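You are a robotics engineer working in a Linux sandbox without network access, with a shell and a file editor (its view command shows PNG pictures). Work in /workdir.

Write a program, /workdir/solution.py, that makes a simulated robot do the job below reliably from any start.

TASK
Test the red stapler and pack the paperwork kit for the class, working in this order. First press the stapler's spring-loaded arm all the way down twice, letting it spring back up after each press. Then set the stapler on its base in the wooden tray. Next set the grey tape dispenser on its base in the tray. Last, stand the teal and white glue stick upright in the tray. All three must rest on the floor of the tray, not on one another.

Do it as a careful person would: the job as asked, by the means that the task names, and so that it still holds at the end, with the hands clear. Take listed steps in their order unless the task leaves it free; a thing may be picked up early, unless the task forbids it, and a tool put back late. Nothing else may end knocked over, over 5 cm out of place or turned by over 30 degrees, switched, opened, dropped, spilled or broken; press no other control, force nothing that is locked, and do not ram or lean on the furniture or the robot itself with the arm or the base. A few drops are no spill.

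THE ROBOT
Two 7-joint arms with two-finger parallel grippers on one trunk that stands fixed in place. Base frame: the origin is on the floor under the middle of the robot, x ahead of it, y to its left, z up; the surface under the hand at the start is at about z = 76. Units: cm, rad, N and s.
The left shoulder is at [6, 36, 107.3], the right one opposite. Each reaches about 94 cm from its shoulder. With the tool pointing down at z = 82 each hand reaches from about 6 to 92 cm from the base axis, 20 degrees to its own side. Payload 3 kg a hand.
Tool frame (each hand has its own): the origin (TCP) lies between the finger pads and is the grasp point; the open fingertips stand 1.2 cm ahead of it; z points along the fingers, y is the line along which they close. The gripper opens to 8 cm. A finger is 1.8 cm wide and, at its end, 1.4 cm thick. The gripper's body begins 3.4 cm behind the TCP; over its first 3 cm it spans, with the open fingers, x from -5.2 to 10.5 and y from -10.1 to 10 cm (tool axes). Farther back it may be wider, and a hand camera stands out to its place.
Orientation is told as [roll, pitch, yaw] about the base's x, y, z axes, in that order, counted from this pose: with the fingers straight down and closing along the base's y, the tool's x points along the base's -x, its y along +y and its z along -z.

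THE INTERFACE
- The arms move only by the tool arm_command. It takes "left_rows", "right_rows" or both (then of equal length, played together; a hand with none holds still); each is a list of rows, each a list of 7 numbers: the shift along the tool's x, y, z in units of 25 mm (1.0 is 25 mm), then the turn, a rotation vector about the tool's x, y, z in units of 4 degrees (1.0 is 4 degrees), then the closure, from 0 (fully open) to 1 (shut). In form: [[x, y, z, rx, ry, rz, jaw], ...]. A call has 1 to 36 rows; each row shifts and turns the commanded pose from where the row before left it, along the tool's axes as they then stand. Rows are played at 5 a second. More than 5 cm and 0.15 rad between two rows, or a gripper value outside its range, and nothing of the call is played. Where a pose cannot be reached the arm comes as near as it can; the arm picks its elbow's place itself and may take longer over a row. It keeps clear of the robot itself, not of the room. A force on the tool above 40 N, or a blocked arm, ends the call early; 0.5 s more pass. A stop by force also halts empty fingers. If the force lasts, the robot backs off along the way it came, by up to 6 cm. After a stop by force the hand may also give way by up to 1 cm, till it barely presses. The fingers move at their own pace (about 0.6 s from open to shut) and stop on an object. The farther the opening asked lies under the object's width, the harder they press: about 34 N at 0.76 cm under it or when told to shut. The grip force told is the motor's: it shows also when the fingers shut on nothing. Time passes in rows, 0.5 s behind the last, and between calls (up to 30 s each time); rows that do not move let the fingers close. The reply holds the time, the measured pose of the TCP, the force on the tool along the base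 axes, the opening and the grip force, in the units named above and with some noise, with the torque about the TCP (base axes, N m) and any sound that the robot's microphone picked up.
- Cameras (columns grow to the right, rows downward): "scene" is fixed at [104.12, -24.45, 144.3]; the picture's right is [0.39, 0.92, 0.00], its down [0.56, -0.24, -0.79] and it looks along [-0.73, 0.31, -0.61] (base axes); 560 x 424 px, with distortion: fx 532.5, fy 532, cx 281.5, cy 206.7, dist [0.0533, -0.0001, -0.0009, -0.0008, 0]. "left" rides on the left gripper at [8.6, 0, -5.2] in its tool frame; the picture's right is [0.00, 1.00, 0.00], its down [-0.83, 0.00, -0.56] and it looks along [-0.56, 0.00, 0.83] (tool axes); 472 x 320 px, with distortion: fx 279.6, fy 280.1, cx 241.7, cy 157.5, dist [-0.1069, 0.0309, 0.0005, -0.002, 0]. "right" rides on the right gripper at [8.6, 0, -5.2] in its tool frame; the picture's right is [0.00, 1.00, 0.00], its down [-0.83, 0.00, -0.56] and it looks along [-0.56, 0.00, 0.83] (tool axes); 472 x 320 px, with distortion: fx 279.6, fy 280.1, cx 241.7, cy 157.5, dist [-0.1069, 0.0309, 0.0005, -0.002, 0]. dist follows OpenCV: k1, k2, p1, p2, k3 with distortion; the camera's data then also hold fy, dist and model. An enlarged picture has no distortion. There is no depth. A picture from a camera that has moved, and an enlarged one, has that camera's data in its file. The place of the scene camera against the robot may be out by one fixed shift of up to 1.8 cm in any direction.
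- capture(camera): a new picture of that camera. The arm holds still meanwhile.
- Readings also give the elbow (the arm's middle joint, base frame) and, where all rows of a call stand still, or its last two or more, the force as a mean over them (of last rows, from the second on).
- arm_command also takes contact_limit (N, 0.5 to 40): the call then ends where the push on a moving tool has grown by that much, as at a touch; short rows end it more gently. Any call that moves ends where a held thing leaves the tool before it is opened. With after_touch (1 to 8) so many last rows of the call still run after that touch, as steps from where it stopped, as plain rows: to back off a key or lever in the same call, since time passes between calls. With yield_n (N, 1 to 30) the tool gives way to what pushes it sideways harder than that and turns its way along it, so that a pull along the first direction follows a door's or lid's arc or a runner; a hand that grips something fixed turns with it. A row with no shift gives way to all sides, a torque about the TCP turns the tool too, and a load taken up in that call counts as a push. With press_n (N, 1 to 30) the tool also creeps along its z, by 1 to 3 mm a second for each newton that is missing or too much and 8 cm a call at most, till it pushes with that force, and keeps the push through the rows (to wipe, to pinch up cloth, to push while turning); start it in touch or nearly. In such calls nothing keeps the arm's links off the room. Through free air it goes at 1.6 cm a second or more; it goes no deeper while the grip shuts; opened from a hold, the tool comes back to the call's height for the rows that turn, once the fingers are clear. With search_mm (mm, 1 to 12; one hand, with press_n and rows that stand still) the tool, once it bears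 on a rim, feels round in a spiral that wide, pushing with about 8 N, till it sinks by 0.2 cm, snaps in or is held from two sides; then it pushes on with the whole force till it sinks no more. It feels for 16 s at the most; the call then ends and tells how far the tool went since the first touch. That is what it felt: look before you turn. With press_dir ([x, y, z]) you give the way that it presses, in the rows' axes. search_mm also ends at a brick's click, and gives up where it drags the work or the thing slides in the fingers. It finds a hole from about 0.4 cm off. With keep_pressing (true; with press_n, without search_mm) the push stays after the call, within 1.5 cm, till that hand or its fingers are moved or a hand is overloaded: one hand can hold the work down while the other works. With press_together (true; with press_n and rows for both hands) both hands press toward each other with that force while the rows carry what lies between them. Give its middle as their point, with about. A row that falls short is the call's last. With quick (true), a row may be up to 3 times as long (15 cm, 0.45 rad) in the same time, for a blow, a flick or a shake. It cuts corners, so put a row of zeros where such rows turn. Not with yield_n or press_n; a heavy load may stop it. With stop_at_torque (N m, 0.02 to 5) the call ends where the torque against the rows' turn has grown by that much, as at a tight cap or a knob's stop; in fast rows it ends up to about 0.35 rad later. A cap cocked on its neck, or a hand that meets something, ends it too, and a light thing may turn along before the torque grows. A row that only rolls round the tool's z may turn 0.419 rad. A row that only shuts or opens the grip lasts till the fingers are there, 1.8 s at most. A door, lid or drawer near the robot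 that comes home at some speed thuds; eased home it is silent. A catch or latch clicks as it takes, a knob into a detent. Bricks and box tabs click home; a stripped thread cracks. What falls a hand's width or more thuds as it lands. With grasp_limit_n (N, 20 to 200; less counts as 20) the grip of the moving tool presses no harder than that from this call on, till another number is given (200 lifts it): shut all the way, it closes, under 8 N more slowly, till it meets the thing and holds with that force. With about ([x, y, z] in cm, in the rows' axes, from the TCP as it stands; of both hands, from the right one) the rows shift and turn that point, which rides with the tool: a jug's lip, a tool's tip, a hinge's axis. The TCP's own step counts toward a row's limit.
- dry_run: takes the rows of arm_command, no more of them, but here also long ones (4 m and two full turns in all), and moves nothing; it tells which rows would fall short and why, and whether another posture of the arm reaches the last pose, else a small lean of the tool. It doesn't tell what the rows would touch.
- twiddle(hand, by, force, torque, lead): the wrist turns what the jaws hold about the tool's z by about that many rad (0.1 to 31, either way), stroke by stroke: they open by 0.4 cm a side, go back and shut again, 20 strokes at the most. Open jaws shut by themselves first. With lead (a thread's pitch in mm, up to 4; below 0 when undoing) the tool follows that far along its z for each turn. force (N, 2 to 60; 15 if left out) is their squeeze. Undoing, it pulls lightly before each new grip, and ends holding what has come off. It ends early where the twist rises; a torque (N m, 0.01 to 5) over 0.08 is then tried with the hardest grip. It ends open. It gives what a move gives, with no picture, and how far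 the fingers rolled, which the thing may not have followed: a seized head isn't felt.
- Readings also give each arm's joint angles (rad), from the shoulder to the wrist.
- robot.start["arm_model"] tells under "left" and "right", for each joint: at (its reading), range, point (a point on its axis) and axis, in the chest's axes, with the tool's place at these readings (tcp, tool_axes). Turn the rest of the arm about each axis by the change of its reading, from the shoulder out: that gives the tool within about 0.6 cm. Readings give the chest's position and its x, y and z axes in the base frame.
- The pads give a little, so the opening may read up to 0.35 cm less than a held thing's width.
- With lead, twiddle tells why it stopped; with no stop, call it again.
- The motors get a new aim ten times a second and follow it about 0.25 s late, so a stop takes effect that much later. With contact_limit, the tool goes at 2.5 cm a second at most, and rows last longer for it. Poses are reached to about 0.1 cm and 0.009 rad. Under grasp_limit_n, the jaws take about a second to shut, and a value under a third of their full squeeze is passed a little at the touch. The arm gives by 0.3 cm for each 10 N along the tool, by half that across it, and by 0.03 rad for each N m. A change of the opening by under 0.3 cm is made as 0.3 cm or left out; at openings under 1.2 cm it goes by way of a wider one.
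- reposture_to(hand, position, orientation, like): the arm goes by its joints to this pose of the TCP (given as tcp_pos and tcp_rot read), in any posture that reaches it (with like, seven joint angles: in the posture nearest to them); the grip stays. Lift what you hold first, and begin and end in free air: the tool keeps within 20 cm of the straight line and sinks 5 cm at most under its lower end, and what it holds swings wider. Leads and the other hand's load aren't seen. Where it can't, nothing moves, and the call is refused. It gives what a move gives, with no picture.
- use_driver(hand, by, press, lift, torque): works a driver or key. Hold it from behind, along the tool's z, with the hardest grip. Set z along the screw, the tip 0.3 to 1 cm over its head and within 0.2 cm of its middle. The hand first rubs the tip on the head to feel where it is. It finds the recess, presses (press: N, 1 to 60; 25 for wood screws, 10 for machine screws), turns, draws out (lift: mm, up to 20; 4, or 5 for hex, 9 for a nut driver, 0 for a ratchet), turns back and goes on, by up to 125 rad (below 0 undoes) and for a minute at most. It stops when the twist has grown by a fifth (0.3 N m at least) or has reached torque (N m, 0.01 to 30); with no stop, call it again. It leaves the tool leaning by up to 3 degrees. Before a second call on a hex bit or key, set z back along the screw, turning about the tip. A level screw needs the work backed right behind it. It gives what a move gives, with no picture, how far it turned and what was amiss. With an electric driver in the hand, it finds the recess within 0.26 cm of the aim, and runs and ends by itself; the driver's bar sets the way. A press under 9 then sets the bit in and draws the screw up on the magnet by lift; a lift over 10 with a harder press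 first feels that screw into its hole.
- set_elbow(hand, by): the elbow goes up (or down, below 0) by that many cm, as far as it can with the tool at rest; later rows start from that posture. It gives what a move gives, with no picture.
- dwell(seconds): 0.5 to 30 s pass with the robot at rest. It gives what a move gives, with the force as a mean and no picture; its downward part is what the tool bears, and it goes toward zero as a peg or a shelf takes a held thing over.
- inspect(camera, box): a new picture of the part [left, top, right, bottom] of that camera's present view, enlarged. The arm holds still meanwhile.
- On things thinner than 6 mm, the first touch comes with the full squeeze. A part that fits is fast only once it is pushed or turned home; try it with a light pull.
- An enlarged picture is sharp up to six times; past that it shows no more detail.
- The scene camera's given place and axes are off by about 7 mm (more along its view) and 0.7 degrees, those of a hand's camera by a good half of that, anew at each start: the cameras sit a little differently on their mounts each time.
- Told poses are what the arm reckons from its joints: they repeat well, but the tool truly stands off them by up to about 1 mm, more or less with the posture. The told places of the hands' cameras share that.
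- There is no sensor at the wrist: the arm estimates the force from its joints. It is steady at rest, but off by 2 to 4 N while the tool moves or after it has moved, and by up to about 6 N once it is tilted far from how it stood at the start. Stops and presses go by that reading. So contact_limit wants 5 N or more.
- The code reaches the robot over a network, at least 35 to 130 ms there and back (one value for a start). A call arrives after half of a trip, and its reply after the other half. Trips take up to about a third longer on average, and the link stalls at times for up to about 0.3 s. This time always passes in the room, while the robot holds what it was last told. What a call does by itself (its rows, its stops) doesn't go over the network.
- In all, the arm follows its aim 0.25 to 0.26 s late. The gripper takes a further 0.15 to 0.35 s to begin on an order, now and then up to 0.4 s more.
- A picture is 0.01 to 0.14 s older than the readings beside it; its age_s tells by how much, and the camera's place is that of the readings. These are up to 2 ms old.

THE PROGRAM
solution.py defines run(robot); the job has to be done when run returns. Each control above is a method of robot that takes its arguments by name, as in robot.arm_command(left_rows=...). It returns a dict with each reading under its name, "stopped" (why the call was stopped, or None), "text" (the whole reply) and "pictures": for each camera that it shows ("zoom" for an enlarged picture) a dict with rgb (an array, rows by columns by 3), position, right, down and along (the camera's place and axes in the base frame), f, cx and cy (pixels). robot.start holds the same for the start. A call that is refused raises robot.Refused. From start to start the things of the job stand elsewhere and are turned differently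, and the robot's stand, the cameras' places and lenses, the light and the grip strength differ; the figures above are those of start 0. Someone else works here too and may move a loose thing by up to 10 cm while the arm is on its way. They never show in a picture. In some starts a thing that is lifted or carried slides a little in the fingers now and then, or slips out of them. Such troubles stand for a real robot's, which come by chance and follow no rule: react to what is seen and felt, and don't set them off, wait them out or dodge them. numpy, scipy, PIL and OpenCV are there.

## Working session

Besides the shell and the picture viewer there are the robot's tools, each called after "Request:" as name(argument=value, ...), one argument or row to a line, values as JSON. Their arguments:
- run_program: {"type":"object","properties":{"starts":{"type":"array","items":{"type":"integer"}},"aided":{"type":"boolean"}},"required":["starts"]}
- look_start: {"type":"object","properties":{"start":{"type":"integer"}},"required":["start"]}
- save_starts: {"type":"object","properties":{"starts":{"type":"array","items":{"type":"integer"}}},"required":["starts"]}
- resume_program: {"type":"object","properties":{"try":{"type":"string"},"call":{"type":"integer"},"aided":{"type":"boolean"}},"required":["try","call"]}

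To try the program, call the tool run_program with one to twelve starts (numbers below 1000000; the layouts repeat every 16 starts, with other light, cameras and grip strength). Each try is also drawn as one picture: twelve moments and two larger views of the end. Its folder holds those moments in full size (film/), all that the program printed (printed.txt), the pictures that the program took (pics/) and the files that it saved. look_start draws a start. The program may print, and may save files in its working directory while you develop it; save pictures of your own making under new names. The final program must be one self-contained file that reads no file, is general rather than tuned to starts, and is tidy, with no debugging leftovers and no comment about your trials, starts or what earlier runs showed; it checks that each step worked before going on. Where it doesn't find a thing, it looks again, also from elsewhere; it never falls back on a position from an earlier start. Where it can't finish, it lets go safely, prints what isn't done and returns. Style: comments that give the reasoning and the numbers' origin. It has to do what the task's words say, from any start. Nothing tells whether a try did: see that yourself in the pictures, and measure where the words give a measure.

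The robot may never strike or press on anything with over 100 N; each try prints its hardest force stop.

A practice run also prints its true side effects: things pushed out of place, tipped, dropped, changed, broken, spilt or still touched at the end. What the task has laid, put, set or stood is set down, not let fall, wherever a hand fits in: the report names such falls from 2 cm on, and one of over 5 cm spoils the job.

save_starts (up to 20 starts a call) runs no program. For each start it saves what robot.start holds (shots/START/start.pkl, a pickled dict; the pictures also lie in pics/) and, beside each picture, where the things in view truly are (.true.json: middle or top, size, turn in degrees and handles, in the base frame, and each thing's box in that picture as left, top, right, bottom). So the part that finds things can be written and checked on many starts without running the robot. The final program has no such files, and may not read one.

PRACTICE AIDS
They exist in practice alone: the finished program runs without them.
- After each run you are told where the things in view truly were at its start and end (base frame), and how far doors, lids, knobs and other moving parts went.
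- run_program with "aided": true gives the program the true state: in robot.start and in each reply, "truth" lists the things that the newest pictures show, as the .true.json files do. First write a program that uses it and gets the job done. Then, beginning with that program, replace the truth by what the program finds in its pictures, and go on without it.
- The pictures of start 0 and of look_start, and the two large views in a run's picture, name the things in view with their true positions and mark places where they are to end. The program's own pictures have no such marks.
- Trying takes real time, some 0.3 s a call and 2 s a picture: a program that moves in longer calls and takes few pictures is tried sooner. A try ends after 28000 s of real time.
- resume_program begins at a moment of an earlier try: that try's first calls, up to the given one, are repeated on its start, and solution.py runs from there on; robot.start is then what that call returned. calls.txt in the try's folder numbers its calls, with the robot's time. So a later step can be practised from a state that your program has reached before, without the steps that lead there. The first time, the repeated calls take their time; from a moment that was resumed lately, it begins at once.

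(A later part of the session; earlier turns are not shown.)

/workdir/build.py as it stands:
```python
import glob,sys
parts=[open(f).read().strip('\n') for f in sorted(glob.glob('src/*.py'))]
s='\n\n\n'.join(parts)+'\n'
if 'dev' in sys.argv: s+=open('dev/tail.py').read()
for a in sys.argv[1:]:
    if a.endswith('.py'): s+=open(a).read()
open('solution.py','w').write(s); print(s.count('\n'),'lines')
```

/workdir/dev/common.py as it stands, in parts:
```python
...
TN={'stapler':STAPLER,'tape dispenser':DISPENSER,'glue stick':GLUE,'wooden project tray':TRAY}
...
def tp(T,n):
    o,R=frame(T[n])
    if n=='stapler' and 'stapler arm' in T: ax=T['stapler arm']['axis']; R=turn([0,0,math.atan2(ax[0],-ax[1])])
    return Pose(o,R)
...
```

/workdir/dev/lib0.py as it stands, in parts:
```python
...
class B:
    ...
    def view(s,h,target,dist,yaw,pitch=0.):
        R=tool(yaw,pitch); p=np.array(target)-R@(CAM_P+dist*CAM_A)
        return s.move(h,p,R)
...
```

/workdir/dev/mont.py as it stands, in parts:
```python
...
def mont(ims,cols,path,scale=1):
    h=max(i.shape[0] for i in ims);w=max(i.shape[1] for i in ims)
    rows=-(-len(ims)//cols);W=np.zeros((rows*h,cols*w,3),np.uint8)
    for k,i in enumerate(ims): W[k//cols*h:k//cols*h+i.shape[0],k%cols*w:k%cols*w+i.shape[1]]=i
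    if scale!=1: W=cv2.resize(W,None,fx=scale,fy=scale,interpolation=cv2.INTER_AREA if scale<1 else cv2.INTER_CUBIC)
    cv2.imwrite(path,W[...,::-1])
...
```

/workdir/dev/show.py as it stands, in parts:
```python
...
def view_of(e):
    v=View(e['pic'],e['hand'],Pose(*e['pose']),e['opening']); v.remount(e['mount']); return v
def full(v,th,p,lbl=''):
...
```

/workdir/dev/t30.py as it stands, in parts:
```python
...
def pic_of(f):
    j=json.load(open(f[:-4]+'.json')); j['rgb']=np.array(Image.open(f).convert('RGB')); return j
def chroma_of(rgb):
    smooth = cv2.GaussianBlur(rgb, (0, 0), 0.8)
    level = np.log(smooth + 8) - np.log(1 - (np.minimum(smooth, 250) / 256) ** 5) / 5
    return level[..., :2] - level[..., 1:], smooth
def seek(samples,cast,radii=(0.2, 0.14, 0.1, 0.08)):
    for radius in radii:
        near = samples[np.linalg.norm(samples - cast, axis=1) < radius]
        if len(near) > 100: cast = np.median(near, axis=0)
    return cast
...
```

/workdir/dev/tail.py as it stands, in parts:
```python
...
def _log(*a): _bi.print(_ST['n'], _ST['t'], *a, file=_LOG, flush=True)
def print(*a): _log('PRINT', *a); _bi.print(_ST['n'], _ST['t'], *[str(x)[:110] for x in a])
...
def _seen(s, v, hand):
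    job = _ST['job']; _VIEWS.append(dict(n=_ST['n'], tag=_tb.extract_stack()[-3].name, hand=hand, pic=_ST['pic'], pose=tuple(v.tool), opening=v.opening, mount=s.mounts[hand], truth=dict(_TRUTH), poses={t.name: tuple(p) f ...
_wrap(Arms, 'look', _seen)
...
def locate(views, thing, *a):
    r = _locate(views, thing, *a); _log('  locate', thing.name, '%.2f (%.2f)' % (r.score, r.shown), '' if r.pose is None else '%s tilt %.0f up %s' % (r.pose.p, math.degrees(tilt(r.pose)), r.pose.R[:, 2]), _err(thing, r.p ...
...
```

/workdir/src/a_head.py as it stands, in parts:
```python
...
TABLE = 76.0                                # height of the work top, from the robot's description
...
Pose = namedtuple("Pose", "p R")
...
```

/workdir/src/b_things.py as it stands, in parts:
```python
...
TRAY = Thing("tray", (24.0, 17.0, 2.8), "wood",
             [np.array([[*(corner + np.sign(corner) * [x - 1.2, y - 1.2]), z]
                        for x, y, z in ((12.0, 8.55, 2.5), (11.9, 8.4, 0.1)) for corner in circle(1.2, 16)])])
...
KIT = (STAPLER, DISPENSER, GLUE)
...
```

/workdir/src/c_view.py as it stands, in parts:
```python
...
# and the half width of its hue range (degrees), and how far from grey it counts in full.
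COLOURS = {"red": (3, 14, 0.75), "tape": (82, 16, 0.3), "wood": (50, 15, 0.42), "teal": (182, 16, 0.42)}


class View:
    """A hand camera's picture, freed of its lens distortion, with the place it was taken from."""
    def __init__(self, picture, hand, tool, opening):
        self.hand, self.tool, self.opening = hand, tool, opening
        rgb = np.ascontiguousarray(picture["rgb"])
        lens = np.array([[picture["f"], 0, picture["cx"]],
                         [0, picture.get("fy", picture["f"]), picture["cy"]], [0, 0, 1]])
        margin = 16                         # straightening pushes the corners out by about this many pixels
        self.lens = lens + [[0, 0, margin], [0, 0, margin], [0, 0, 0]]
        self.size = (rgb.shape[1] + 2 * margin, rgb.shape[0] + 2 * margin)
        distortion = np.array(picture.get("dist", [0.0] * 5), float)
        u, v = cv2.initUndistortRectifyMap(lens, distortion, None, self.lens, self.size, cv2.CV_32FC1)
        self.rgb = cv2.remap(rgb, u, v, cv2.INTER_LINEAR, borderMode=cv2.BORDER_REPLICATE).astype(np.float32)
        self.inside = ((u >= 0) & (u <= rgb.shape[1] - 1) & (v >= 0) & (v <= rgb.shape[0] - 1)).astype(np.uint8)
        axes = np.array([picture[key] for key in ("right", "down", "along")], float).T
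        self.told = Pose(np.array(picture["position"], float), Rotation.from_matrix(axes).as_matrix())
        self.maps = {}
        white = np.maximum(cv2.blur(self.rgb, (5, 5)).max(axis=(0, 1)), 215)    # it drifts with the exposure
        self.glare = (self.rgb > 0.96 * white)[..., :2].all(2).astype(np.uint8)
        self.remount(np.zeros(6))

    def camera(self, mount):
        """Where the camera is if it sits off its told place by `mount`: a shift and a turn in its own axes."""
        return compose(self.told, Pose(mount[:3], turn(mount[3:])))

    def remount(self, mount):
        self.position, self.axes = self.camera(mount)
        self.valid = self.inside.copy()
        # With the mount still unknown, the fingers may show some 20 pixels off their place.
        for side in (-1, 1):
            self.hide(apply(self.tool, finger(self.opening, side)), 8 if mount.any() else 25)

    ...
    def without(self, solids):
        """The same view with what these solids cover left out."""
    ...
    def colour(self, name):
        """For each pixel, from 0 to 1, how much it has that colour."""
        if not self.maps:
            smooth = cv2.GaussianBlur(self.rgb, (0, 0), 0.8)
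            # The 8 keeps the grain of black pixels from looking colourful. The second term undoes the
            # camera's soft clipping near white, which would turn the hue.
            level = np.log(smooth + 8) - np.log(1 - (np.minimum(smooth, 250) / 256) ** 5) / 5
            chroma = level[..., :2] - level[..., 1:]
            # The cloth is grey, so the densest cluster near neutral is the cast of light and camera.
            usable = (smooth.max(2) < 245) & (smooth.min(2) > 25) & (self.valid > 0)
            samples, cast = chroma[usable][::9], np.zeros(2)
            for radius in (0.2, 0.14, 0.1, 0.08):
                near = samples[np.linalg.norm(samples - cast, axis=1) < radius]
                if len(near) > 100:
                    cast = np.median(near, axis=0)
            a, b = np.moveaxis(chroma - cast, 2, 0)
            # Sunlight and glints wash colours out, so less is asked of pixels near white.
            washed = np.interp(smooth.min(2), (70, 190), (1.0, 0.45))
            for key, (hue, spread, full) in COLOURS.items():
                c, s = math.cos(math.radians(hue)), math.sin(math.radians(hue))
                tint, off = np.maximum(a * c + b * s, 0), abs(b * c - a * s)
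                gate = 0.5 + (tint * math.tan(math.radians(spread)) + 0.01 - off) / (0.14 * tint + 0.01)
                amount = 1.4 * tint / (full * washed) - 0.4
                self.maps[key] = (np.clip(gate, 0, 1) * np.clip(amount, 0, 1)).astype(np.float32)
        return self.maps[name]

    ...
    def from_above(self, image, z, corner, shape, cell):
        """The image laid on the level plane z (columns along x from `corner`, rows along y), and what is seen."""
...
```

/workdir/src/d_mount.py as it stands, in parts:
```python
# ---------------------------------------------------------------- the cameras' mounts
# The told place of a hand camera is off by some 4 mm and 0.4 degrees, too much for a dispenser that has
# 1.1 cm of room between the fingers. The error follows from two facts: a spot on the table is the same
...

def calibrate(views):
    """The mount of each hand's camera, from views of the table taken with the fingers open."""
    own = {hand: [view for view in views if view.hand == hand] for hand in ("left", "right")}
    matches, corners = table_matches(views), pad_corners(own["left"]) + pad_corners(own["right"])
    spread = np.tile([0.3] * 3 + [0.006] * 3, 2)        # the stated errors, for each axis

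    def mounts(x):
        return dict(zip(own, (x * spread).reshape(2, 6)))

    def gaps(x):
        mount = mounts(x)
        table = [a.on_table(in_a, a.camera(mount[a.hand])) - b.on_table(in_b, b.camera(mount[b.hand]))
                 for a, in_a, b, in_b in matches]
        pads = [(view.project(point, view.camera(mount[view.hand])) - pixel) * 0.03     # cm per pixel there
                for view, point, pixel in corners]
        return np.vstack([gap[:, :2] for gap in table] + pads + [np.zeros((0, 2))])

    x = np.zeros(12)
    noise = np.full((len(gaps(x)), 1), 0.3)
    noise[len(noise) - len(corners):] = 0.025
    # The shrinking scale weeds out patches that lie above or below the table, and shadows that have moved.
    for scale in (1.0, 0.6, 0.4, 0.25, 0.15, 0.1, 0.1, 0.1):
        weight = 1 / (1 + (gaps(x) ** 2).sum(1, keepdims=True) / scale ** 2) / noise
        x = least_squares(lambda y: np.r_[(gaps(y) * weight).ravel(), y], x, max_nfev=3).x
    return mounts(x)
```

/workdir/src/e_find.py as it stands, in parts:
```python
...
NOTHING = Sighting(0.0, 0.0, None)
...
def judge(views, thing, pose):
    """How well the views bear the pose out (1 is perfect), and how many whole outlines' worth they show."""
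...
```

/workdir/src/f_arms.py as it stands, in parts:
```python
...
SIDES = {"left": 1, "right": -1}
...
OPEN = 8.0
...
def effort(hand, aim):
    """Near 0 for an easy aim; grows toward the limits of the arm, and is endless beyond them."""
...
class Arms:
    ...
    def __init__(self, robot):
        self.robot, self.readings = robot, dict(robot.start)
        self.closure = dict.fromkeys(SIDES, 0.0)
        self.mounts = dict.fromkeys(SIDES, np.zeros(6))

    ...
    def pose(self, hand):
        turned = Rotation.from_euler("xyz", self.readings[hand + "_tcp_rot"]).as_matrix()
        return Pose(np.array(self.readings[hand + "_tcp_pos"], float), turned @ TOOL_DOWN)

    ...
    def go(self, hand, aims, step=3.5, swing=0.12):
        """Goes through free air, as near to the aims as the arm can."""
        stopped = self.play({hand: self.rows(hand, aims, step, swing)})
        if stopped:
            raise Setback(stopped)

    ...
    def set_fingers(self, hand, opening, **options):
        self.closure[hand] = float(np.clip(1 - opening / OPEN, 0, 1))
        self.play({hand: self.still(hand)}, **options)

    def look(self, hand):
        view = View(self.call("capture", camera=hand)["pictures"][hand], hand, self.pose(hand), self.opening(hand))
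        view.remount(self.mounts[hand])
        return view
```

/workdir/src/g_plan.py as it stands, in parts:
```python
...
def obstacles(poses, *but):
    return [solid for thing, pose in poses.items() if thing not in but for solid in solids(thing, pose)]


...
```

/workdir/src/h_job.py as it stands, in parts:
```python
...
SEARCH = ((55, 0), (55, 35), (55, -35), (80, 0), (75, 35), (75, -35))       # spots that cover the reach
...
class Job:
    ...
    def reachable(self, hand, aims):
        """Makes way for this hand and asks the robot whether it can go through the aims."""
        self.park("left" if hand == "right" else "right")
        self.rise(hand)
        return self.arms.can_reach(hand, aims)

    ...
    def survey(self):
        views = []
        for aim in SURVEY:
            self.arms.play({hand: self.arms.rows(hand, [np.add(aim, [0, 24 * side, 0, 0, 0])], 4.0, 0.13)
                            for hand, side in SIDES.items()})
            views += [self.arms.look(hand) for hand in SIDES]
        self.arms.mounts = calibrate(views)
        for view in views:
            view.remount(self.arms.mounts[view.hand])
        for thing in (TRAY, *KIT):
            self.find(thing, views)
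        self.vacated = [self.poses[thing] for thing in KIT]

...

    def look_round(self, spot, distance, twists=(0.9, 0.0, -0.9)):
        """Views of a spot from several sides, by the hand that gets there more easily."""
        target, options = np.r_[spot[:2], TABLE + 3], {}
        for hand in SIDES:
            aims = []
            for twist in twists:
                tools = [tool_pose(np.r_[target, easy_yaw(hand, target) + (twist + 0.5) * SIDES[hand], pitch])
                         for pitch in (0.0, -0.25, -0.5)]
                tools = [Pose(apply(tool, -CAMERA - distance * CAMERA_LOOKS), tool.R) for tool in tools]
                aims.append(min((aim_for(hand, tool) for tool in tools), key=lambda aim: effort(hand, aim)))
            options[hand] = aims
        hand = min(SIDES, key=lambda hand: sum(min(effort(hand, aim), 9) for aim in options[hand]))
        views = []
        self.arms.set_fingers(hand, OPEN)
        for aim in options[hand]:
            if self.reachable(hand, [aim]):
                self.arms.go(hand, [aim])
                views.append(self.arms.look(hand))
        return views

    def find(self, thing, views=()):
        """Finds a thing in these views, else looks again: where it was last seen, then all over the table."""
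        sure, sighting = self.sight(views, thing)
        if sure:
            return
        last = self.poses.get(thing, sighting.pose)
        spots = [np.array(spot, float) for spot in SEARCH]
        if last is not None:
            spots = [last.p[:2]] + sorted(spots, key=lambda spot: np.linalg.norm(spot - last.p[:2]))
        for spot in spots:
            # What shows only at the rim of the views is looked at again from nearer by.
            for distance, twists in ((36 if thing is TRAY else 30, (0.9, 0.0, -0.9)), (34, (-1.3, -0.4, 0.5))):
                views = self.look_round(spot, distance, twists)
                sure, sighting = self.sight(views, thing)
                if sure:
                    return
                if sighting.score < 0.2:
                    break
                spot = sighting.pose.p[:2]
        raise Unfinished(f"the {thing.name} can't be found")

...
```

```bash
cd /workdir && cat > dev/t32.py <<'E'
from t30 import *
d='runs/025_start212'; ims=[]
fs=sorted(glob.glob(d+'/pics/*_left.png'))
for k,f in enumerate(fs):
    if k%6 and k>4: continue
    v=View(pic_of(f),'left',Pose(np.array([0,0,500.]),np.eye(3)),8.); c,sm=chroma_of(v.rgb)
    u=(sm.max(2)<245)&(sm.min(2)>25)&(v.inside>0); S=c[u][::9]
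    print(f[-12:],seek(S,np.array([-.29,-.11])),np.median(sm[u],0), v.rgb.reshape(-1,3).max(0))
    if len(ims)<11: ims.append(lab(np.array(Image.open(f).convert('RGB')),f[-12:]))
ims.append(lab(np.array(Image.open(d+'/pics/000_right.png').convert('RGB')),'000 right'))
mont(ims,4,'pics/m.png',.75)
E
python3 dev/t32.py
```

```text
000_left.png [-0.29 -0.11] [ 72.14  91.02 102.09] [223. 255. 255.]
002_left.png [-0.29 -0.12] [ 83.58 103.94 114.67] [212. 255. 255.]
005_left.png [-0.29 -0.12] [ 89.96 104.56 108.56] [227. 255. 255.]
009_left.png [-0.29 -0.11] [ 95.89 110.28 110.1 ] [221. 255. 255.]
016_left.png [-0.29 -0.12] [ 97.04 117.86 131.5 ] [223. 255. 255.]
022_left.png [-0.29 -0.12] [ 80.23 104.17 116.45] [230. 255. 255.]
045_left.png [-0.29 -0.12] [ 78.66 102.4  113.4 ] [228. 255. 255.]
070_left.png [-0.29 -0.12] [ 96.57 116.92 139.08] [226. 255. 255.]
093_left.png [-0.29 -0.12] [123.72 107.47 120.54] [212. 255. 255.]
123_left.png [-0.29 -0.12] [ 77.34  99.14 111.36] [214. 255. 255.]
145_left.png [-0.29 -0.11] [69.5  88.01 89.32] [221. 255. 255.]
167_left.png [-0.28 -0.11] [ 69.06  93.54 104.18] [237. 255. 255.]
199_left.png [-0.29 -0.12] [124.51 110.3  124.39] [223. 255. 255.]
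215_left.png [-0.28 -0.1 ] [66.55 63.38 51.85] [207. 255. 255.]
245_left.png [-0.29 -0.11] [70.49 88.86 90.35] [223. 255. 255.]
266_left.png [-0.29 -0.11] [71.28 93.56 95.85] [226. 255. 255.]
287_left.png [-0.29 -0.12] [ 84.73 107.07 109.14] [245. 255. 255.]
316_left.png [-0.29 -0.12] [117.01  91.06  90.67] [212. 255. 255.]
361_left.png [-0.29 -0.11] [ 76.33 101.44 114.03] [238. 255. 255.]
406_left.png [-0.29 -0.1 ] [69.94 86.46 92.94] [220. 255. 255.]
426_left.png [-0.28 -0.11] [ 70.49  94.65 105.54] [236. 255. 255.]
447_left.png [-0.29 -0.11] [ 91.1  114.32 124.32] [237. 255. 255.]
481_left.png [-0.29 -0.12] [ 89.61 112.9  130.36] [220. 255. 255.]
```

View /workdir/pics/m.png

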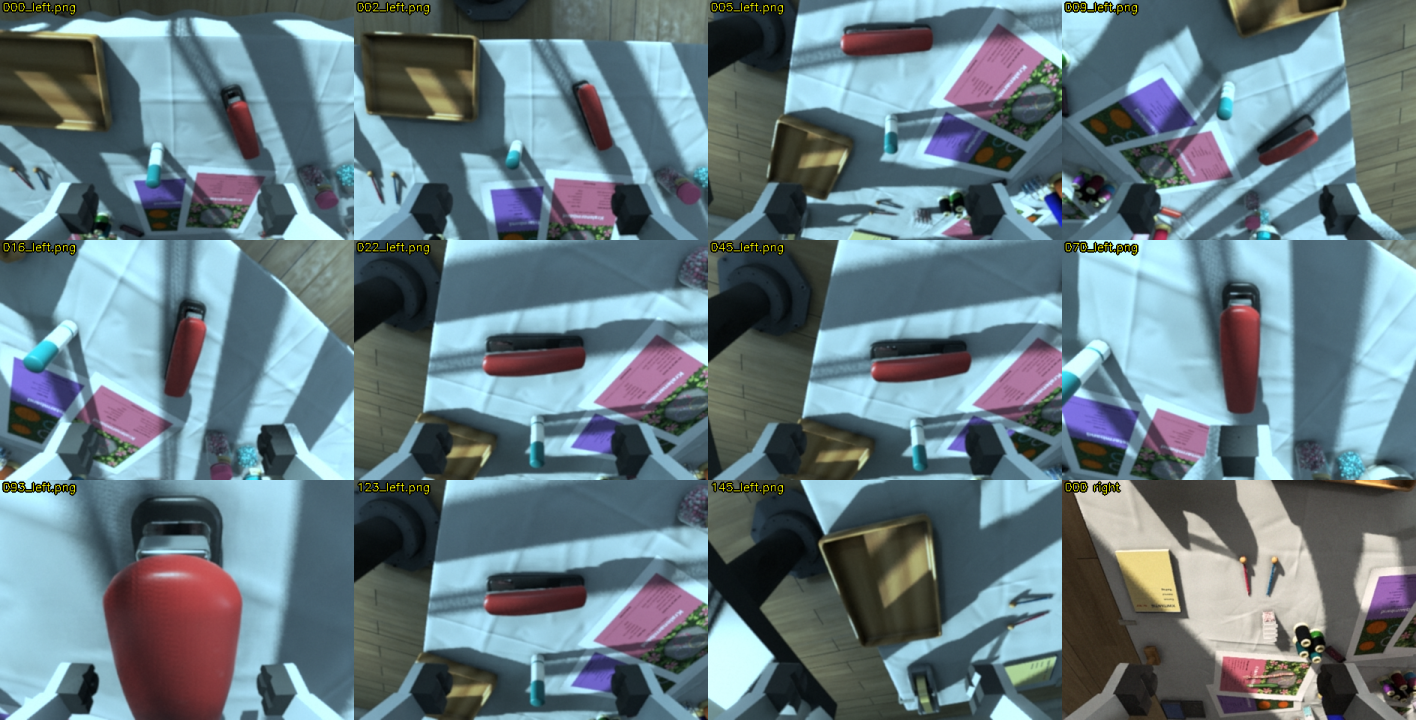

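```bash
cd /workdir && cat > dev/t33.py <<'E'
from t30 import *
from show import view_of
from multiprocessing import Pool
def maps_for(v,cast):
    chroma,smooth=chroma_of(v.rgb); a,b=np.moveaxis(chroma-cast,2,0); washed=np.interp(smooth.min(2),(70,190),(1.0,0.45)); m={}
    for key,(hue,spread,full) in COLOURS.items():
        c,s=math.cos(math.radians(hue)),math.sin(math.radians(hue)); tint,off=np.maximum(a*c+b*s,0),abs(b*c-a*s)
        gate=0.5+(tint*math.tan(math.radians(spread))+0.01-off)/(0.14*tint+0.01); amount=1.4*tint/(full*washed)-0.4
        m[key]=(np.clip(gate,0,1)*np.clip(amount,0,1)).astype(np.float32)
    return m
def one(d):
    L=pickle.load(open(d+'/log.pkl','rb')); mount={e['hand']:e['mount'] for e in L}; out=[]; cast={}
    for h in mount:
        T=[]
        for e in L[:6]:
            if e['hand']==h:
                v=view_of({**e,'mount':mount[h]}); c,sm=chroma_of(v.rgb); l,ok=v.from_above(c.astype(np.float32),TABLE,np.array([45.,-40]),(35,80),1.); T.append(l[ok])
        T=np.vstack(T); cast[h]=seek(T,np.median(T,0))
    for e in L[:60]:
        v=view_of({**e,'mount':mount[e['hand']]}); c,sm=chroma_of(v.rgb); S=c[(sm.max(2)<245)&(sm.min(2)>25)&(v.valid>0)][::9]; k=cast[e['hand']]
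        casts=[seek(S,np.zeros(2)),k,seek(S,k),seek(S,k,(.1,.08))]; M=[maps_for(v,x) for x in casts]
        for n,th in TN.items():
            if n not in e['truth'] or e['truth'][n]['tilt']>1: continue
            p=tp(e['truth'],n); w=v
            if th is TRAY: w=v.without(pt for pt,_ in obstacles({q:Pose(*e['poses'][q.name]) for q in KIT if q.name in e['poses']}))
            w.maps=M[0]
            if judge([w],th,p).shown<.3: continue
            row=[]
            for m in M: w.maps=m; row.append(judge([w],th,p).score)
            out.append((d,e['n'],n,row,[np.linalg.norm(x-k) for x in casts]))
    return out
if __name__=='__main__':
    ds=[d for d in sorted(glob.glob('runs/021*')+glob.glob('runs/022*')+glob.glob('runs/025*')+glob.glob('runs/010_*')) if os.path.exists(d+'/log.pkl')]
    R=[x for r in Pool(2).map(one,ds) for x in r]; pickle.dump(R,open('dev/t33.pkl','wb'))
    for sel,name in ((lambda d:'025' not in d,'others'),(lambda d:'025' in d,'212')):
        print(name)
        for n in TN:
            A=np.array([r[3] for r in R if r[2]==n and sel(r[0])]); print(' ',n,len(A),'mean',A.mean(0).round(3)*100,'p10',np.percentile(A,10,axis=0),'p3',np.percentile(A,3,axis=0))
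        D=np.array([r[4] for r in R if sel(r[0])]); print('  cast off',np.percentile(D,[50,95,100],axis=0).tolist())
E
time timeout 570 python3 dev/t33.py
```

```text
others
  stapler 738 mean [79.  79.1 79.  79. ] p10 [0.58 0.58 0.58 0.58] p3 [0.32 0.32 0.32 0.32]
  tape dispenser 487 mean [67.8 67.9 67.8 67.8] p10 [0.39 0.4  0.39 0.39] p3 [0.11 0.12 0.11 0.11]
  glue stick 445 mean [82.1 82.1 82.1 82.1] p10 [0.65 0.65 0.65 0.65] p3 [0.51 0.5  0.51 0.51]
  wooden project tray 637 mean [75.8 75.8 75.8 75.8] p10 [0.5 0.5 0.5 0.5] p3 [0.22 0.22 0.22 0.22]
  cast off [[0.007608945481479168, 0.0, 0.007608945481479168, 0.007557751145213842], [0.03718370199203491, 0.0, 0.03646717816591262, 0.03478050269186494], [0.10306200385093689, 0.0, 0.10308586806058884, 0.08902449160814285]]
212
  stapler 41 mean [55.8 88.1 88.  88. ] p10 [0.01 0.82 0.82 0.82] p3 [0.01 0.82 0.81 0.81]
  tape dispenser 15 mean [28.6 62.1 62.6 62.6] p10 [0.   0.39 0.4  0.4 ] p3 [0.   0.31 0.33 0.33]
  glue stick 33 mean [56.1 78.3 78.4 78.4] p10 [0.25 0.73 0.72 0.72] p3 [-0.    0.59  0.59  0.59]
  wooden project tray 27 mean [22.6 79.1 79.2 79.2] p10 [0.01 0.65 0.66 0.66] p3 [0.01 0.52 0.51 0.51]
  cast off [[0.28827768564224243, 0.0, 0.008372871205210686, 0.008361365646123886], [0.32059600949287415, 0.0, 0.011237714439630508, 0.011233584024012089], [0.4276721775531769, 0.0, 0.019870612770318985, 0.019856978207826614]]
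real	1m37.024s
user	2m54.034s
sys	0m1.751s
```

```bash
cd /workdir && python3 - <<'E'
import re
def sub(f,a,b):
    s=open(f).read(); assert s.count(a)==1,(f,a,s.count(a)); open(f,'w').write(s.replace(a,b))
f='src/c_view.py'
sub(f,'''        self.maps = {}
        white =''','''        smooth = cv2.GaussianBlur(self.rgb, (0, 0), 0.8)
        # The 8 keeps the grain of black pixels from looking colourful. The second term undoes the
        # camera's soft clipping near white, which would turn the hue.
        level = np.log(smooth + 8) - np.log(1 - (np.minimum(smooth, 250) / 256) ** 5) / 5
        self.chroma = level[..., :2] - level[..., 1:]
        # Sunlight and glints wash colours out, so less is asked of pixels near white.
        self.washed = np.interp(smooth.min(2), (70, 190), (1.0, 0.45))
        white =''')
sub(f,'''        self.remount(np.zeros(6))
''','''        self.adjust(*UNCALIBRATED)
''')
sub(f,'''    def remount(self, mount):
        self.position, self.axes = self.camera(mount)
''','''    def adjust(self, mount, cast):
        """Takes in what is known of the camera: its mount, and the tint that it gives to grey."""
        self.position, self.axes = self.camera(mount)
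        self.cast, self.maps = cast, {}
''')
s=open(f).read(); i=s.index('        if not self.maps:'); j=s.index('        return self.maps[name]')
s=s[:i]+'''        if name not in self.maps:
            hue, spread, full = COLOURS[name]
            a, b = np.moveaxis(self.chroma - self.cast, 2, 0)
            c, s = math.cos(math.radians(hue)), math.sin(math.radians(hue))
            tint, off = np.maximum(a * c + b * s, 0), abs(b * c - a * s)
            gate = 0.5 + (tint * math.tan(math.radians(spread)) + 0.01 - off) / (0.14 * tint + 0.01)
            amount = 1.4 * tint / (full * self.washed) - 0.4
            self.maps[name] = (np.clip(gate, 0, 1) * np.clip(amount, 0, 1)).astype(np.float32)
'''+s[j:]
open(f,'w').write(s)
sub(f,'''"teal": (182, 16, 0.42)}
''','''"teal": (182, 16, 0.42)}
UNCALIBRATED = (np.zeros(6), np.zeros(2))
''')
f='src/d_mount.py'
sub(f,"the cameras' mounts\n","the cameras' errors\n")
sub(f,'''def calibrate(views):
    """The mount of each hand's camera, from views of the table taken with the fingers open."""
''','''def colour_cast(views):
    """The tint that light and camera give to grey: that of the cloth, which covers most of the table."""
    corner, cell, shape = np.array([45.0, -40.0]), 1.0, (35, 80)                # the table right before the robot
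    layers = [view.from_above(np.dstack([view.chroma, view.rgb.max(2)]), TABLE, corner, shape, cell) for view in views]
    samples = np.vstack([layer[seen & (layer[..., 2] < 245), :2] for layer, seen in layers])    # not the clipped
    cast = np.median(samples, axis=0)
    for share in (80, 60, 50, 40):          # ever fewer of the nearest samples lead to the densest cluster
        distance = np.linalg.norm(samples - cast, axis=1)
        cast = np.median(samples[distance <= np.percentile(distance, share)], axis=0)
    return cast


def calibrate(views):
    """The mount and colour cast of each hand's camera, from views of the table taken with the fingers open."""
''')
sub(f,'''    return mounts(x)
''' if open(f).read().endswith('\n') else '    return mounts(x)','''    return {hand: (mount, colour_cast(own[hand])) for hand, mount in mounts(x).items()}
''')
f='src/f_arms.py'
sub(f,"self.mounts = dict.fromkeys(SIDES, np.zeros(6))","self.calibration = dict.fromkeys(SIDES, UNCALIBRATED)")
sub(f,"view.remount(self.mounts[hand])","view.adjust(*self.calibration[hand])")
f='src/h_job.py'
sub(f,"self.arms.mounts = calibrate(views)","self.arms.calibration = calibrate(views)")
sub(f,"view.remount(self.arms.mounts[view.hand])","view.adjust(*self.arms.calibration[view.hand])")
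sub(f,'''    def look_round(self, spot, distance, twists=(0.9, 0.0, -0.9)):
        """Views of a spot from several sides, by the hand that gets there more easily."""
''','''    def look_round(self, spot, distance, twists=(0.9, 0.0, -0.9), other_hand=False):
        """Views of a spot from several sides, by the hand that gets there more easily, or by the other one."""
''')
sub(f,'''        hand = min(SIDES, key=lambda hand: sum(min(effort(hand, aim), 9) for aim in options[hand]))
''','''        hand = sorted(SIDES, key=lambda hand: sum(min(effort(hand, aim), 9) for aim in options[hand]))[other_hand]
''')
sub(f,'''            if self.reachable(hand, [aim]):
                self.arms.go(hand, [aim])''','''            if not (other_hand and effort(hand, aim) == math.inf) and self.reachable(hand, [aim]):
                self.arms.go(hand, [aim])''')
sub(f,'''        spots = [np.array(spot, float) for spot in SEARCH]
        if last is not None:
            spots = [last.p[:2]] + sorted(spots, key=lambda spot: np.linalg.norm(spot - last.p[:2]))
        for spot in spots:
''','''        searches = [(spot, False) for spot in SEARCH]
        if last is not None:
            # The other hand has another camera and casts another shadow, so it gets its turn at that place too.
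            searches.sort(key=lambda search: np.linalg.norm(search[0] - last.p[:2]))
            searches = [(last.p[:2], False), (last.p[:2], True)] + searches
        for spot, other_hand in searches:
''')
sub(f,"views = self.look_round(spot, distance, twists)","views = self.look_round(spot, distance, twists, other_hand)")
sub('dev/tail.py',"mount=s.mounts[hand]","mount=s.calibration[hand][0], cast=s.calibration[hand][1]")
sub('dev/show.py',"v.remount(e['mount'])","v.adjust(e['mount'],e.get('cast',np.zeros(2)))")
E
python3 build.py && python3 -m pyflakes solution.py; awk 'length>120' solution.py; diff old/clean_v2.py solution.py | head -150
cat > dev/t34.py <<'E'
from t30 import *
from multiprocessing import Pool
def one(d):
    L=pickle.load(open(d+'/log.pkl','rb')); out=[]
    if 'stapler' not in L[5]['truth'] or len(set(TN)&set(L[5]['truth']))<4: return out
    for gains in ((1,1,1),(.72,1,1.15),(1.2,1,.72),(1.2,.9,1.2)):
        V=[]
        for e in L[:6]:
            pic=dict(e['pic']); x=(pic['rgb']/255.)*gains; pic['rgb']=(np.clip(x,0,1)*255).astype(np.uint8)
            V.append(View(pic,e['hand'],Pose(*e['pose']),e['opening']))
        cal=calibrate(V)
        for v in V: v.adjust(*cal[v.hand])
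        poses={}; row=[]
        for n in ('wooden project tray','stapler','tape dispenser','glue stick'):
            th=TN[n]; s=locate(V,th,poses); p=tp(L[5]['truth'],n); poses[th]=p
            row+=[s.score,99 if s.pose is None else np.linalg.norm(s.pose.p-p.p)]
        out.append((d,row,cal['left'][1]))
    return out
if __name__=='__main__':
    ds=[d for d in sorted(glob.glob('runs/021*')+glob.glob('runs/022*')+glob.glob('runs/025*')) if os.path.exists(d+'/log.pkl')]
    R=[r for r in Pool(2).map(one,ds) if r]; A=np.array([[x[1] for x in r] for r in R]); print(A.shape)
    for k in range(4): print('gain',k,'score min',A[:,k,::2].min(0),'p10',np.percentile(A[:,k,::2],10,axis=0),'med',np.median(A[:,k,::2],0),'err max',A[:,k,1::2].max(0))
    print(R[-1][0])
E
time timeout 560 python3 dev/t34.py
```

```text
1315 lines
161a162
> UNCALIBRATED = (np.zeros(6), np.zeros(2))
181c182,188
<         self.maps = {}
---
>         smooth = cv2.GaussianBlur(self.rgb, (0, 0), 0.8)
>         # The 8 keeps the grain of black pixels from looking colourful. The second term undoes the
>         # camera's soft clipping near white, which would turn the hue.
>         level = np.log(smooth + 8) - np.log(1 - (np.minimum(smooth, 250) / 256) ** 5) / 5
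>         self.chroma = level[..., :2] - level[..., 1:]
>         # Sunlight and glints wash colours out, so less is asked of pixels near white.
>         self.washed = np.interp(smooth.min(2), (70, 190), (1.0, 0.45))
184c191
<         self.remount(np.zeros(6))
---
>         self.adjust(*UNCALIBRATED)
190c197,198
<     def remount(self, mount):
---
>     def adjust(self, mount, cast):
>         """Takes in what is known of the camera: its mount, and the tint that it gives to grey."""
191a200
>         self.cast, self.maps = cast, {}
213,234c222,229
<         if not self.maps:
<             smooth = cv2.GaussianBlur(self.rgb, (0, 0), 0.8)
<             # The 8 keeps the grain of black pixels from looking colourful. The second term undoes the
<             # camera's soft clipping near white, which would turn the hue.
<             level = np.log(smooth + 8) - np.log(1 - (np.minimum(smooth, 250) / 256) ** 5) / 5
<             chroma = level[..., :2] - level[..., 1:]
<             # The cloth is grey, so the densest cluster near neutral is the cast of light and camera.
<             usable = (smooth.max(2) < 245) & (smooth.min(2) > 25) & (self.valid > 0)
<             samples, cast = chroma[usable][::9], np.zeros(2)
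<             for radius in (0.2, 0.14, 0.1, 0.08):
<                 near = samples[np.linalg.norm(samples - cast, axis=1) < radius]
<                 if len(near) > 100:
<                     cast = np.median(near, axis=0)
<             a, b = np.moveaxis(chroma - cast, 2, 0)
<             # Sunlight and glints wash colours out, so less is asked of pixels near white.
<             washed = np.interp(smooth.min(2), (70, 190), (1.0, 0.45))
<             for key, (hue, spread, full) in COLOURS.items():
<                 c, s = math.cos(math.radians(hue)), math.sin(math.radians(hue))
<                 tint, off = np.maximum(a * c + b * s, 0), abs(b * c - a * s)
<                 gate = 0.5 + (tint * math.tan(math.radians(spread)) + 0.01 - off) / (0.14 * tint + 0.01)
<                 amount = 1.4 * tint / (full * washed) - 0.4
<                 self.maps[key] = (np.clip(gate, 0, 1) * np.clip(amount, 0, 1)).astype(np.float32)
---
>         if name not in self.maps:
>             hue, spread, full = COLOURS[name]
>             a, b = np.moveaxis(self.chroma - self.cast, 2, 0)
>             c, s = math.cos(math.radians(hue)), math.sin(math.radians(hue))
>             tint, off = np.maximum(a * c + b * s, 0), abs(b * c - a * s)
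>             gate = 0.5 + (tint * math.tan(math.radians(spread)) + 0.01 - off) / (0.14 * tint + 0.01)
>             amount = 1.4 * tint / (full * self.washed) - 0.4
>             self.maps[name] = (np.clip(gate, 0, 1) * np.clip(amount, 0, 1)).astype(np.float32)
266c261
< # ---------------------------------------------------------------- the cameras' mounts
---
> # ---------------------------------------------------------------- the cameras' errors
326a322,333
> def colour_cast(views):
>     """The tint that light and camera give to grey: that of the cloth, which covers most of the table."""
>     corner, cell, shape = np.array([45.0, -40.0]), 1.0, (35, 80)                # the table right before the robot
>     layers = [view.from_above(np.dstack([view.chroma, view.rgb.max(2)]), TABLE, corner, shape, cell) for view in views]
>     samples = np.vstack([layer[seen & (layer[..., 2] < 245), :2] for layer, seen in layers])    # not the clipped
>     cast = np.median(samples, axis=0)
>     for share in (80, 60, 50, 40):          # ever fewer of the nearest samples lead to the densest cluster
>         distance = np.linalg.norm(samples - cast, axis=1)
>         cast = np.median(samples[distance <= np.percentile(distance, share)], axis=0)
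>     return cast
> 
> 
328c335
<     """The mount of each hand's camera, from views of the table taken with the fingers open."""
---
>     """The mount and colour cast of each hand's camera, from views of the table taken with the fingers open."""
351c358
<     return mounts(x)
---
>     return {hand: (mount, colour_cast(own[hand])) for hand, mount in mounts(x).items()}
641c648
<         self.mounts = dict.fromkeys(SIDES, np.zeros(6))
---
>         self.calibration = dict.fromkeys(SIDES, UNCALIBRATED)
723c730
<         view.remount(self.mounts[hand])
---
>         view.adjust(*self.calibration[hand])
959c966
<         self.arms.mounts = calibrate(views)
---
>         self.arms.calibration = calibrate(views)
961c968
<             view.remount(self.arms.mounts[view.hand])
---
>             view.adjust(*self.arms.calibration[view.hand])
978,979c985,986
<     def look_round(self, spot, distance, twists=(0.9, 0.0, -0.9)):
<         """Views of a spot from several sides, by the hand that gets there more easily."""
---
>     def look_round(self, spot, distance, twists=(0.9, 0.0, -0.9), other_hand=False):
>         """Views of a spot from several sides, by the hand that gets there more easily, or by the other one."""
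989c996
<         hand = min(SIDES, key=lambda hand: sum(min(effort(hand, aim), 9) for aim in options[hand]))
---
>         hand = sorted(SIDES, key=lambda hand: sum(min(effort(hand, aim), 9) for aim in options[hand]))[other_hand]
993c1000
<             if self.reachable(hand, [aim]):
---
>             if not (other_hand and effort(hand, aim) == math.inf) and self.reachable(hand, [aim]):
1004c1011
<         spots = [np.array(spot, float) for spot in SEARCH]
---
>         searches = [(spot, False) for spot in SEARCH]
1006,1007c1013,1016
<             spots = [last.p[:2]] + sorted(spots, key=lambda spot: np.linalg.norm(spot - last.p[:2]))
<         for spot in spots:
---
>             # The other hand has another camera and casts another shadow, so it gets its turn at that place too.
>             searches.sort(key=lambda search: np.linalg.norm(search[0] - last.p[:2]))
>             searches = [(last.p[:2], False), (last.p[:2], True)] + searches
>         for spot, other_hand in searches:
1010c1019
<                 views = self.look_round(spot, distance, twists)
---
>                 views = self.look_round(spot, distance, twists, other_hand)
(25, 4, 8)
gain 0 score min [0.71 0.8  0.57 0.61] p10 [0.78 0.83 0.64 0.78] med [0.83 0.92 0.75 0.91] err max [0.18 0.33 0.29 0.35]
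gain 1 score min [0.22 0.79 0.01 0.39] p10 [0.76 0.81 0.53 0.67] med [0.85 0.89 0.72 0.86] err max [12.33  0.33 71.75  0.31]
gain 2 score min [0.68 0.63 0.41 0.5 ] p10 [0.74 0.74 0.49 0.76] med [0.85 0.85 0.72 0.93] err max [  0.18   0.34 100.27   0.26]
gain 3 score min [0.76 0.73 0.16 0.49] p10 [0.79 0.8  0.43 0.74] med [0.88 0.92 0.61 0.87] err max [ 0.25  0.35 53.5   0.22]
('runs/025_start212', [np.float64(0.8195505103244991), np.float64(0.02133712435725233), np.float64(0.9083543678489807), np.float64(0.18251876896137698), np.float64(0.7959045531442123), np.float64(0.1980905936188321), np.float64(0.9197995422594772), np.float64(0.22344197433998636)], array([-0.29, -0.11], dtype=float32))
python3.13: No module named pyflakes

real	2m35.398s
user	4m59.802s
sys	0m1.080s
```

```bash
cd /workdir && python3 - <<'E'
def sub(f,a,b):
    s=open(f).read(); assert s.count(a)==1,(f,a,s.count(a)); open(f,'w').write(s.replace(a,b))
f='src/h_job.py'
sub(f,'''        hand = sorted(SIDES, key=lambda hand: sum(min(effort(hand, aim), 9) for aim in options[hand]))[other_hand]
        views = []
        self.arms.set_fingers(hand, OPEN)
        for aim in options[hand]:
            if not (other_hand and effort(hand, aim) == math.inf) and self.reachable(hand, [aim]):
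''','''        hand, other = sorted(SIDES, key=lambda hand: sum(min(effort(hand, aim), 9) for aim in options[hand]))
        aims, views = options[hand], []
        if other_hand:
            hand, aims = other, [aim for aim in options[other] if effort(other, aim) < math.inf]
        self.arms.set_fingers(hand, OPEN)
        for aim in aims:
            if self.reachable(hand, [aim]):
''')
E
cat > dev/otherhand.py <<'E'

# ---- DEV ONLY: pretend that the easier hand's looks show nothing
_lr, _sight, _find = Job.look_round, Job.sight, Job.find
def _look_round(s, spot, distance, twists=(0.9, 0.0, -0.9), other_hand=False):
    v = _lr(s, spot, distance, twists, other_hand); _log('LOOKED', other_hand, [x.hand for x in v]); _ST['blind'] = _ST.get('blind') and not other_hand; return v
def _s(s, views, thing):
    r = _sight(s, views, thing)
    return (False, NOTHING._replace(pose=r[1].pose)) if _ST.get('blind') else r
def _f(s, thing, views=()):
    _ST['blind'] = len(views) == 6 or thing is TRAY
    return _find(s, thing, views)
Job.look_round, Job.sight, Job.find = _look_round, _s, _f
E
python3 build.py dev dev/otherhand.py
```

```text
1403 lines
```

Request:
run_program(
  starts=[212,215,218,222],
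  aided=true,
)

```text
start 212: the program ran to its end; ended at 258 s after 219 calls; force stops 0; side effects: none; picture: runs/034_start212/film.png
truly, at the start (base frame, cm): stapler arm middle [59.4, 35.9, 80.1], turned to -0.0 degrees (shut 0.0, open 9.0); stapler middle [59.3, 35.8, 77.6], turned 23.0 degrees; tray top [51.3, 0.4, 76.6], turned -94.0 degrees; tape dispenser middle [51.9, -29.9, 79.6], turned 89.0 degrees; glue stick middle [66.4, 20.0, 80.8], turned -2.0 degrees; braided zip pull middle [77.4, -15.1, 76.4], turned 8.0 degrees; braided zip pull middle [77.4, -9.9, 76.4], turned -6.0 degrees; flip lid middle [86.8, -9.9, 80.9], turned to -0.0 degrees (shut 0.0, open 140.0); flip lid middle [88.2, -9.8, 80.9], turned to -0.0 degrees (shut 0.0, open 140.0); wooden project tray middle [51.3, 0.4, 77.4], turned -94.0 degrees; flip lid middle [89.5, -9.6, 80.9], turned to -0.0 degrees (shut 0.0, open 140.0); pale pink bead box middle [86.8, -10.0, 78.4], turned -85.0 degrees; flip lid middle [90.8, -9.7, 80.9], turned to -0.0 degrees (shut 0.0, open 140.0); silver bead box middle [88.2, -10.0, 78.4], turned -87.0 degrees; peach bead box middle [89.5, -9.8, 78.4], turned -85.0 degrees; receipt pad middle [79.0, -35.0, 76.4], turned -90.0 degrees
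truly, at the end (base frame, cm): stapler arm middle [46.3, -2.2, 80.7], turned to -0.0 degrees (shut 0.0, open 9.0); stapler middle [46.3, -2.0, 78.2], turned -95.0 degrees; tray top [51.3, 0.4, 76.6], turned -94.0 degrees; tape dispenser middle [54.8, -2.6, 80.2], turned 86.0 degrees; glue stick middle [50.1, 9.1, 81.4], turned -7.0 degrees
truly, parts that move: stapler arm turns from 0 (shut) to 9 (open) degrees: -0 at the start, -0 to 9 on the way, -0 at the end; flip lid turns from 0 (shut) to 140 (open) degrees: -0 at the start, -0 to -0 on the way, -0 at the end; flip lid turns from 0 (shut) to 140 (open) degrees: -0 at the start, -0 to -0 on the way, -0 at the end; flip lid turns from 0 (shut) to 140 (open) degrees: -0 at the start, -0 to -0 on the way, -0 at the end; flip lid turns from 0 (shut) to 140 (open) degrees: -0 at the start, -0 to -0 on the way, -0 at the end; flip lid turns from 0 (shut) to 140 (open) degrees: -0 at the start, -0 to -0 on the way, -0 at the end
219 257.9 Done: the stapler is tested and the kit is packed.

start 215: the program ran to its end; ended at 272 s after 220 calls; force stops 0; side effects: none; picture: runs/034_start215/film.png
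truly, at the start (base frame, cm): stapler arm middle [53.5, 29.8, 80.1], turned to -0.0 degrees (shut 0.0, open 9.0); stapler middle [53.4, 29.9, 77.6], turned -62.0 degrees; tray top [53.7, 4.0, 76.6], turned 25.0 degrees; tape dispenser middle [44.9, -43.6, 79.7], turned -124.0 degrees; glue stick middle [61.7, -21.0, 80.8], turned 76.0 degrees; bead jar lid middle [69.0, 50.0, 84.4], turned -90.0 degrees; braided zip pull middle [72.4, -20.1, 76.4], turned 8.0 degrees; bead jar middle [69.0, 50.0, 80.4], turned -90.0 degrees; braided zip pull middle [72.4, -14.9, 76.4], turned -6.0 degrees; receipt pad middle [74.0, -40.0, 76.4], turned -90.0 degrees; bead jar lid middle [69.0, 59.0, 84.4], turned -90.0 degrees; flip lid middle [81.8, -14.9, 80.9], turned to -0.0 degrees (shut 0.0, open 140.0); flip lid middle [83.2, -14.8, 80.9], turned to -0.0 degrees (shut 0.0, open 140.0); pattern handout middle [82.8, 30.4, 76.0], its own corners [[69.1, 42.3, 76.0], [67.0, 21.4, 76.0], [96.6, 18.6, 76.5], [98.6, 39.5, 76.0]], 100% lying open; pale pink bead box middle [81.8, -15.0, 78.4], turned -85.0 degrees; flip lid middle [84.5, -14.6, 80.9], turned to -0.0 degrees (shut 0.0, open 140.0)
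truly, at the end (base frame, cm): stapler arm middle [53.8, 9.5, 80.7], turned to -0.0 degrees (shut 0.0, open 9.0); stapler middle [53.9, 9.6, 78.2], turned -155.0 degrees; tray top [53.7, 4.0, 76.6], turned 25.0 degrees; tape dispenser middle [58.0, 1.8, 80.2], turned -155.0 degrees; glue stick middle [47.1, -1.3, 81.4], turned 11.0 degrees; bead jar lid middle [69.0, 50.0, 84.4], turned -90.0 degrees; bead jar lid middle [69.0, 59.0, 84.4], turned -90.0 degrees; bead jar middle [69.0, 50.0, 80.4], turned -90.0 degrees; bead jar middle [69.0, 59.0, 80.4], turned -90.0 degrees; bead dish middle [71.5, 70.0, 77.9], turned 0.0 degrees; receipt pad middle [74.0, -40.0, 76.4], turned -90.0 degrees
truly, parts that move: stapler arm turns from 0 (shut) to 9 (open) degrees: -0 at the start, -0 to 9 on the way, -0 at the end; flip lid turns from 0 (shut) to 140 (open) degrees: -0 at the start, -0 to -0 on the way, -0 at the end; flip lid turns from 0 (shut) to 140 (open) degrees: -0 at the start, -0 to -0 on the way, -0 at the end; flip lid turns from 0 (shut) to 140 (open) degrees: -0 at the start, -0 to -0 on the way, -0 at the end; flip lid turns from 0 (shut) to 140 (open) degrees: -0 at the start, -0 to -0 on the way, -0 at the end; flip lid turns from 0 (shut) to 140 (open) degrees: -0 at the start, -0 to -0 on the way, -0 at the end
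220 271.9 Done: the stapler is tested and the kit is packed.

start 218: the program ran to its end; ended at 316 s after 270 calls; force stops 0; side effects: none; picture: runs/034_start218/film.png
truly, at the start (base frame, cm): stapler arm middle [46.0, 39.7, 80.1], turned to -0.0 degrees (shut 0.0, open 9.0); stapler middle [46.1, 39.7, 77.6], turned 173.0 degrees; tray top [53.4, 19.7, 76.6], turned 5.0 degrees; tape dispenser middle [54.1, -25.7, 79.6], turned 73.0 degrees; glue stick middle [67.0, 1.1, 80.8], turned 128.0 degrees; bead jar lid middle [69.0, 60.0, 84.4], turned -90.0 degrees; bead jar middle [69.0, 60.0, 80.4], turned -90.0 degrees; bead jar lid middle [69.0, 69.0, 84.4], turned -90.0 degrees; wooden project tray middle [53.4, 19.7, 77.4], turned 5.0 degrees; bead jar middle [69.0, 69.0, 80.4], turned -90.0 degrees; pattern handout middle [82.8, 40.4, 76.0], its own corners [[69.1, 52.3, 76.0], [67.0, 31.4, 76.0], [96.6, 28.6, 76.5], [98.6, 49.5, 76.0]], 100% lying open; braided zip pull middle [72.4, -4.9, 76.4], turned -6.0 degrees; braided zip pull middle [72.4, -10.1, 76.4], turned 8.0 degrees
truly, at the end (base frame, cm): stapler arm middle [50.2, 24.3, 80.7], turned to -0.0 degrees (shut 0.0, open 9.0); stapler middle [50.4, 24.3, 78.2], turned -175.0 degrees; tape dispenser middle [51.2, 15.7, 80.2], turned 5.0 degrees; glue stick middle [61.9, 18.5, 81.4], turned 158.0 degrees; bead jar lid middle [69.0, 60.0, 84.4], turned -90.0 degrees; bead jar middle [69.0, 60.0, 80.4], turned -90.0 degrees; wooden project tray middle [53.4, 19.7, 77.4], turned 5.0 degrees
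truly, parts that move: stapler arm turns from 0 (shut) to 9 (open) degrees: -0 at the start, -0 to 9 on the way, -0 at the end; flip lid turns from 0 (shut) to 140 (open) degrees: -0 at the start, -0 to -0 on the way, -0 at the end; flip lid turns from 0 (shut) to 140 (open) degrees: -0 at the start, -0 to -0 on the way, -0 at the end; flip lid turns from 0 (shut) to 140 (open) degrees: -0 at the start, -0 to -0 on the way, -0 at the end; flip lid turns from 0 (shut) to 140 (open) degrees: -0 at the start, -0 to -0 on the way, -0 at the end; flip lid turns from 0 (shut) to 140 (open) degrees: -0 at the start, -0 to -0 on the way, -0 at the end
147 171.4 Setback: stopped in row 5 (right hand): the held thing left the tool; the commanded pose is now the measured o
270 315.8 Done: the stapler is tested and the kit is packed.

start 222: the program ran to its end; ended at 351 s after 268 calls; force stops 0; side effects: none; picture: runs/034_start222/film.png
truly, at the start (base frame, cm): stapler arm middle [49.5, 30.7, 80.1], turned to -0.0 degrees (shut 0.0, open 9.0); stapler middle [49.6, 30.7, 77.6], turned 162.0 degrees; tray top [53.7, 7.2, 76.6], turned -177.0 degrees; tape dispenser middle [62.6, -28.4, 79.6], turned -94.0 degrees; glue stick middle [84.5, 3.9, 80.8], turned -142.0 degrees; braided zip pull middle [77.4, -15.1, 76.4], turned 8.0 degrees; braided zip pull middle [77.4, -9.9, 76.4], turned -6.0 degrees; receipt pad middle [79.0, -35.0, 76.4], turned -90.0 degrees; flip lid middle [86.8, -9.9, 80.9], turned to -0.0 degrees (shut 0.0, open 140.0); flip lid middle [88.2, -9.8, 80.9], turned to -0.0 degrees (shut 0.0, open 140.0); pale pink bead box middle [86.8, -10.0, 78.4], turned -85.0 degrees; flip lid middle [89.5, -9.6, 80.9], turned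 to -0.0 degrees (shut 0.0, open 140.0); wooden project tray middle [53.7, 7.2, 77.4], turned -177.0 degrees; silver bead box middle [88.2, -10.0, 78.4], turned -87.0 degrees; flip lid middle [90.8, -9.7, 80.9], turned to -0.0 degrees (shut 0.0, open 140.0); peach bead box middle [89.5, -9.8, 78.4], turned -85.0 degrees
truly, at the end (base frame, cm): stapler arm middle [56.2, 12.2, 80.7], turned to -0.0 degrees (shut 0.0, open 9.0); stapler middle [56.4, 12.2, 78.2], turned -177.0 degrees; tray top [53.7, 7.2, 76.6], turned -177.0 degrees; tape dispenser middle [56.8, 3.5, 80.2], turned -178.0 degrees; glue stick middle [45.6, 8.9, 81.4], turned -103.0 degrees
truly, parts that move: stapler arm turns from 0 (shut) to 9 (open) degrees: -0 at the start, -0 to 9 on the way, -0 at the end; flip lid turns from 0 (shut) to 140 (open) degrees: -0 at the start, -0 to -0 on the way, -0 at the end; flip lid turns from 0 (shut) to 140 (open) degrees: -0 at the start, -0 to -0 on the way, -0 at the end; flip lid turns from 0 (shut) to 140 (open) degrees: -0 at the start, -0 to -0 on the way, -0 at the end; flip lid turns from 0 (shut) to 140 (open) degrees: -0 at the start, -0 to -0 on the way, -0 at the end; flip lid turns from 0 (shut) to 140 (open) degrees: -0 at the start, -0 to -0 on the way, -0 at the end; purple lighter key slides from 0 (shut) to 5 (open) mm: -0 at the start, -0 to -0 on the way, -0 at the end; flip lid turns from 0 (shut) to 140 (open) degrees: -0 at the start, -0 to -0 on the way, -0 at the end
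170 227.1 Setback: stopped in row 7 (left hand): the held thing left the tool; the commanded pose is now the measured on
268 351.1 Done: the stapler is tested and the kit is packed.
```

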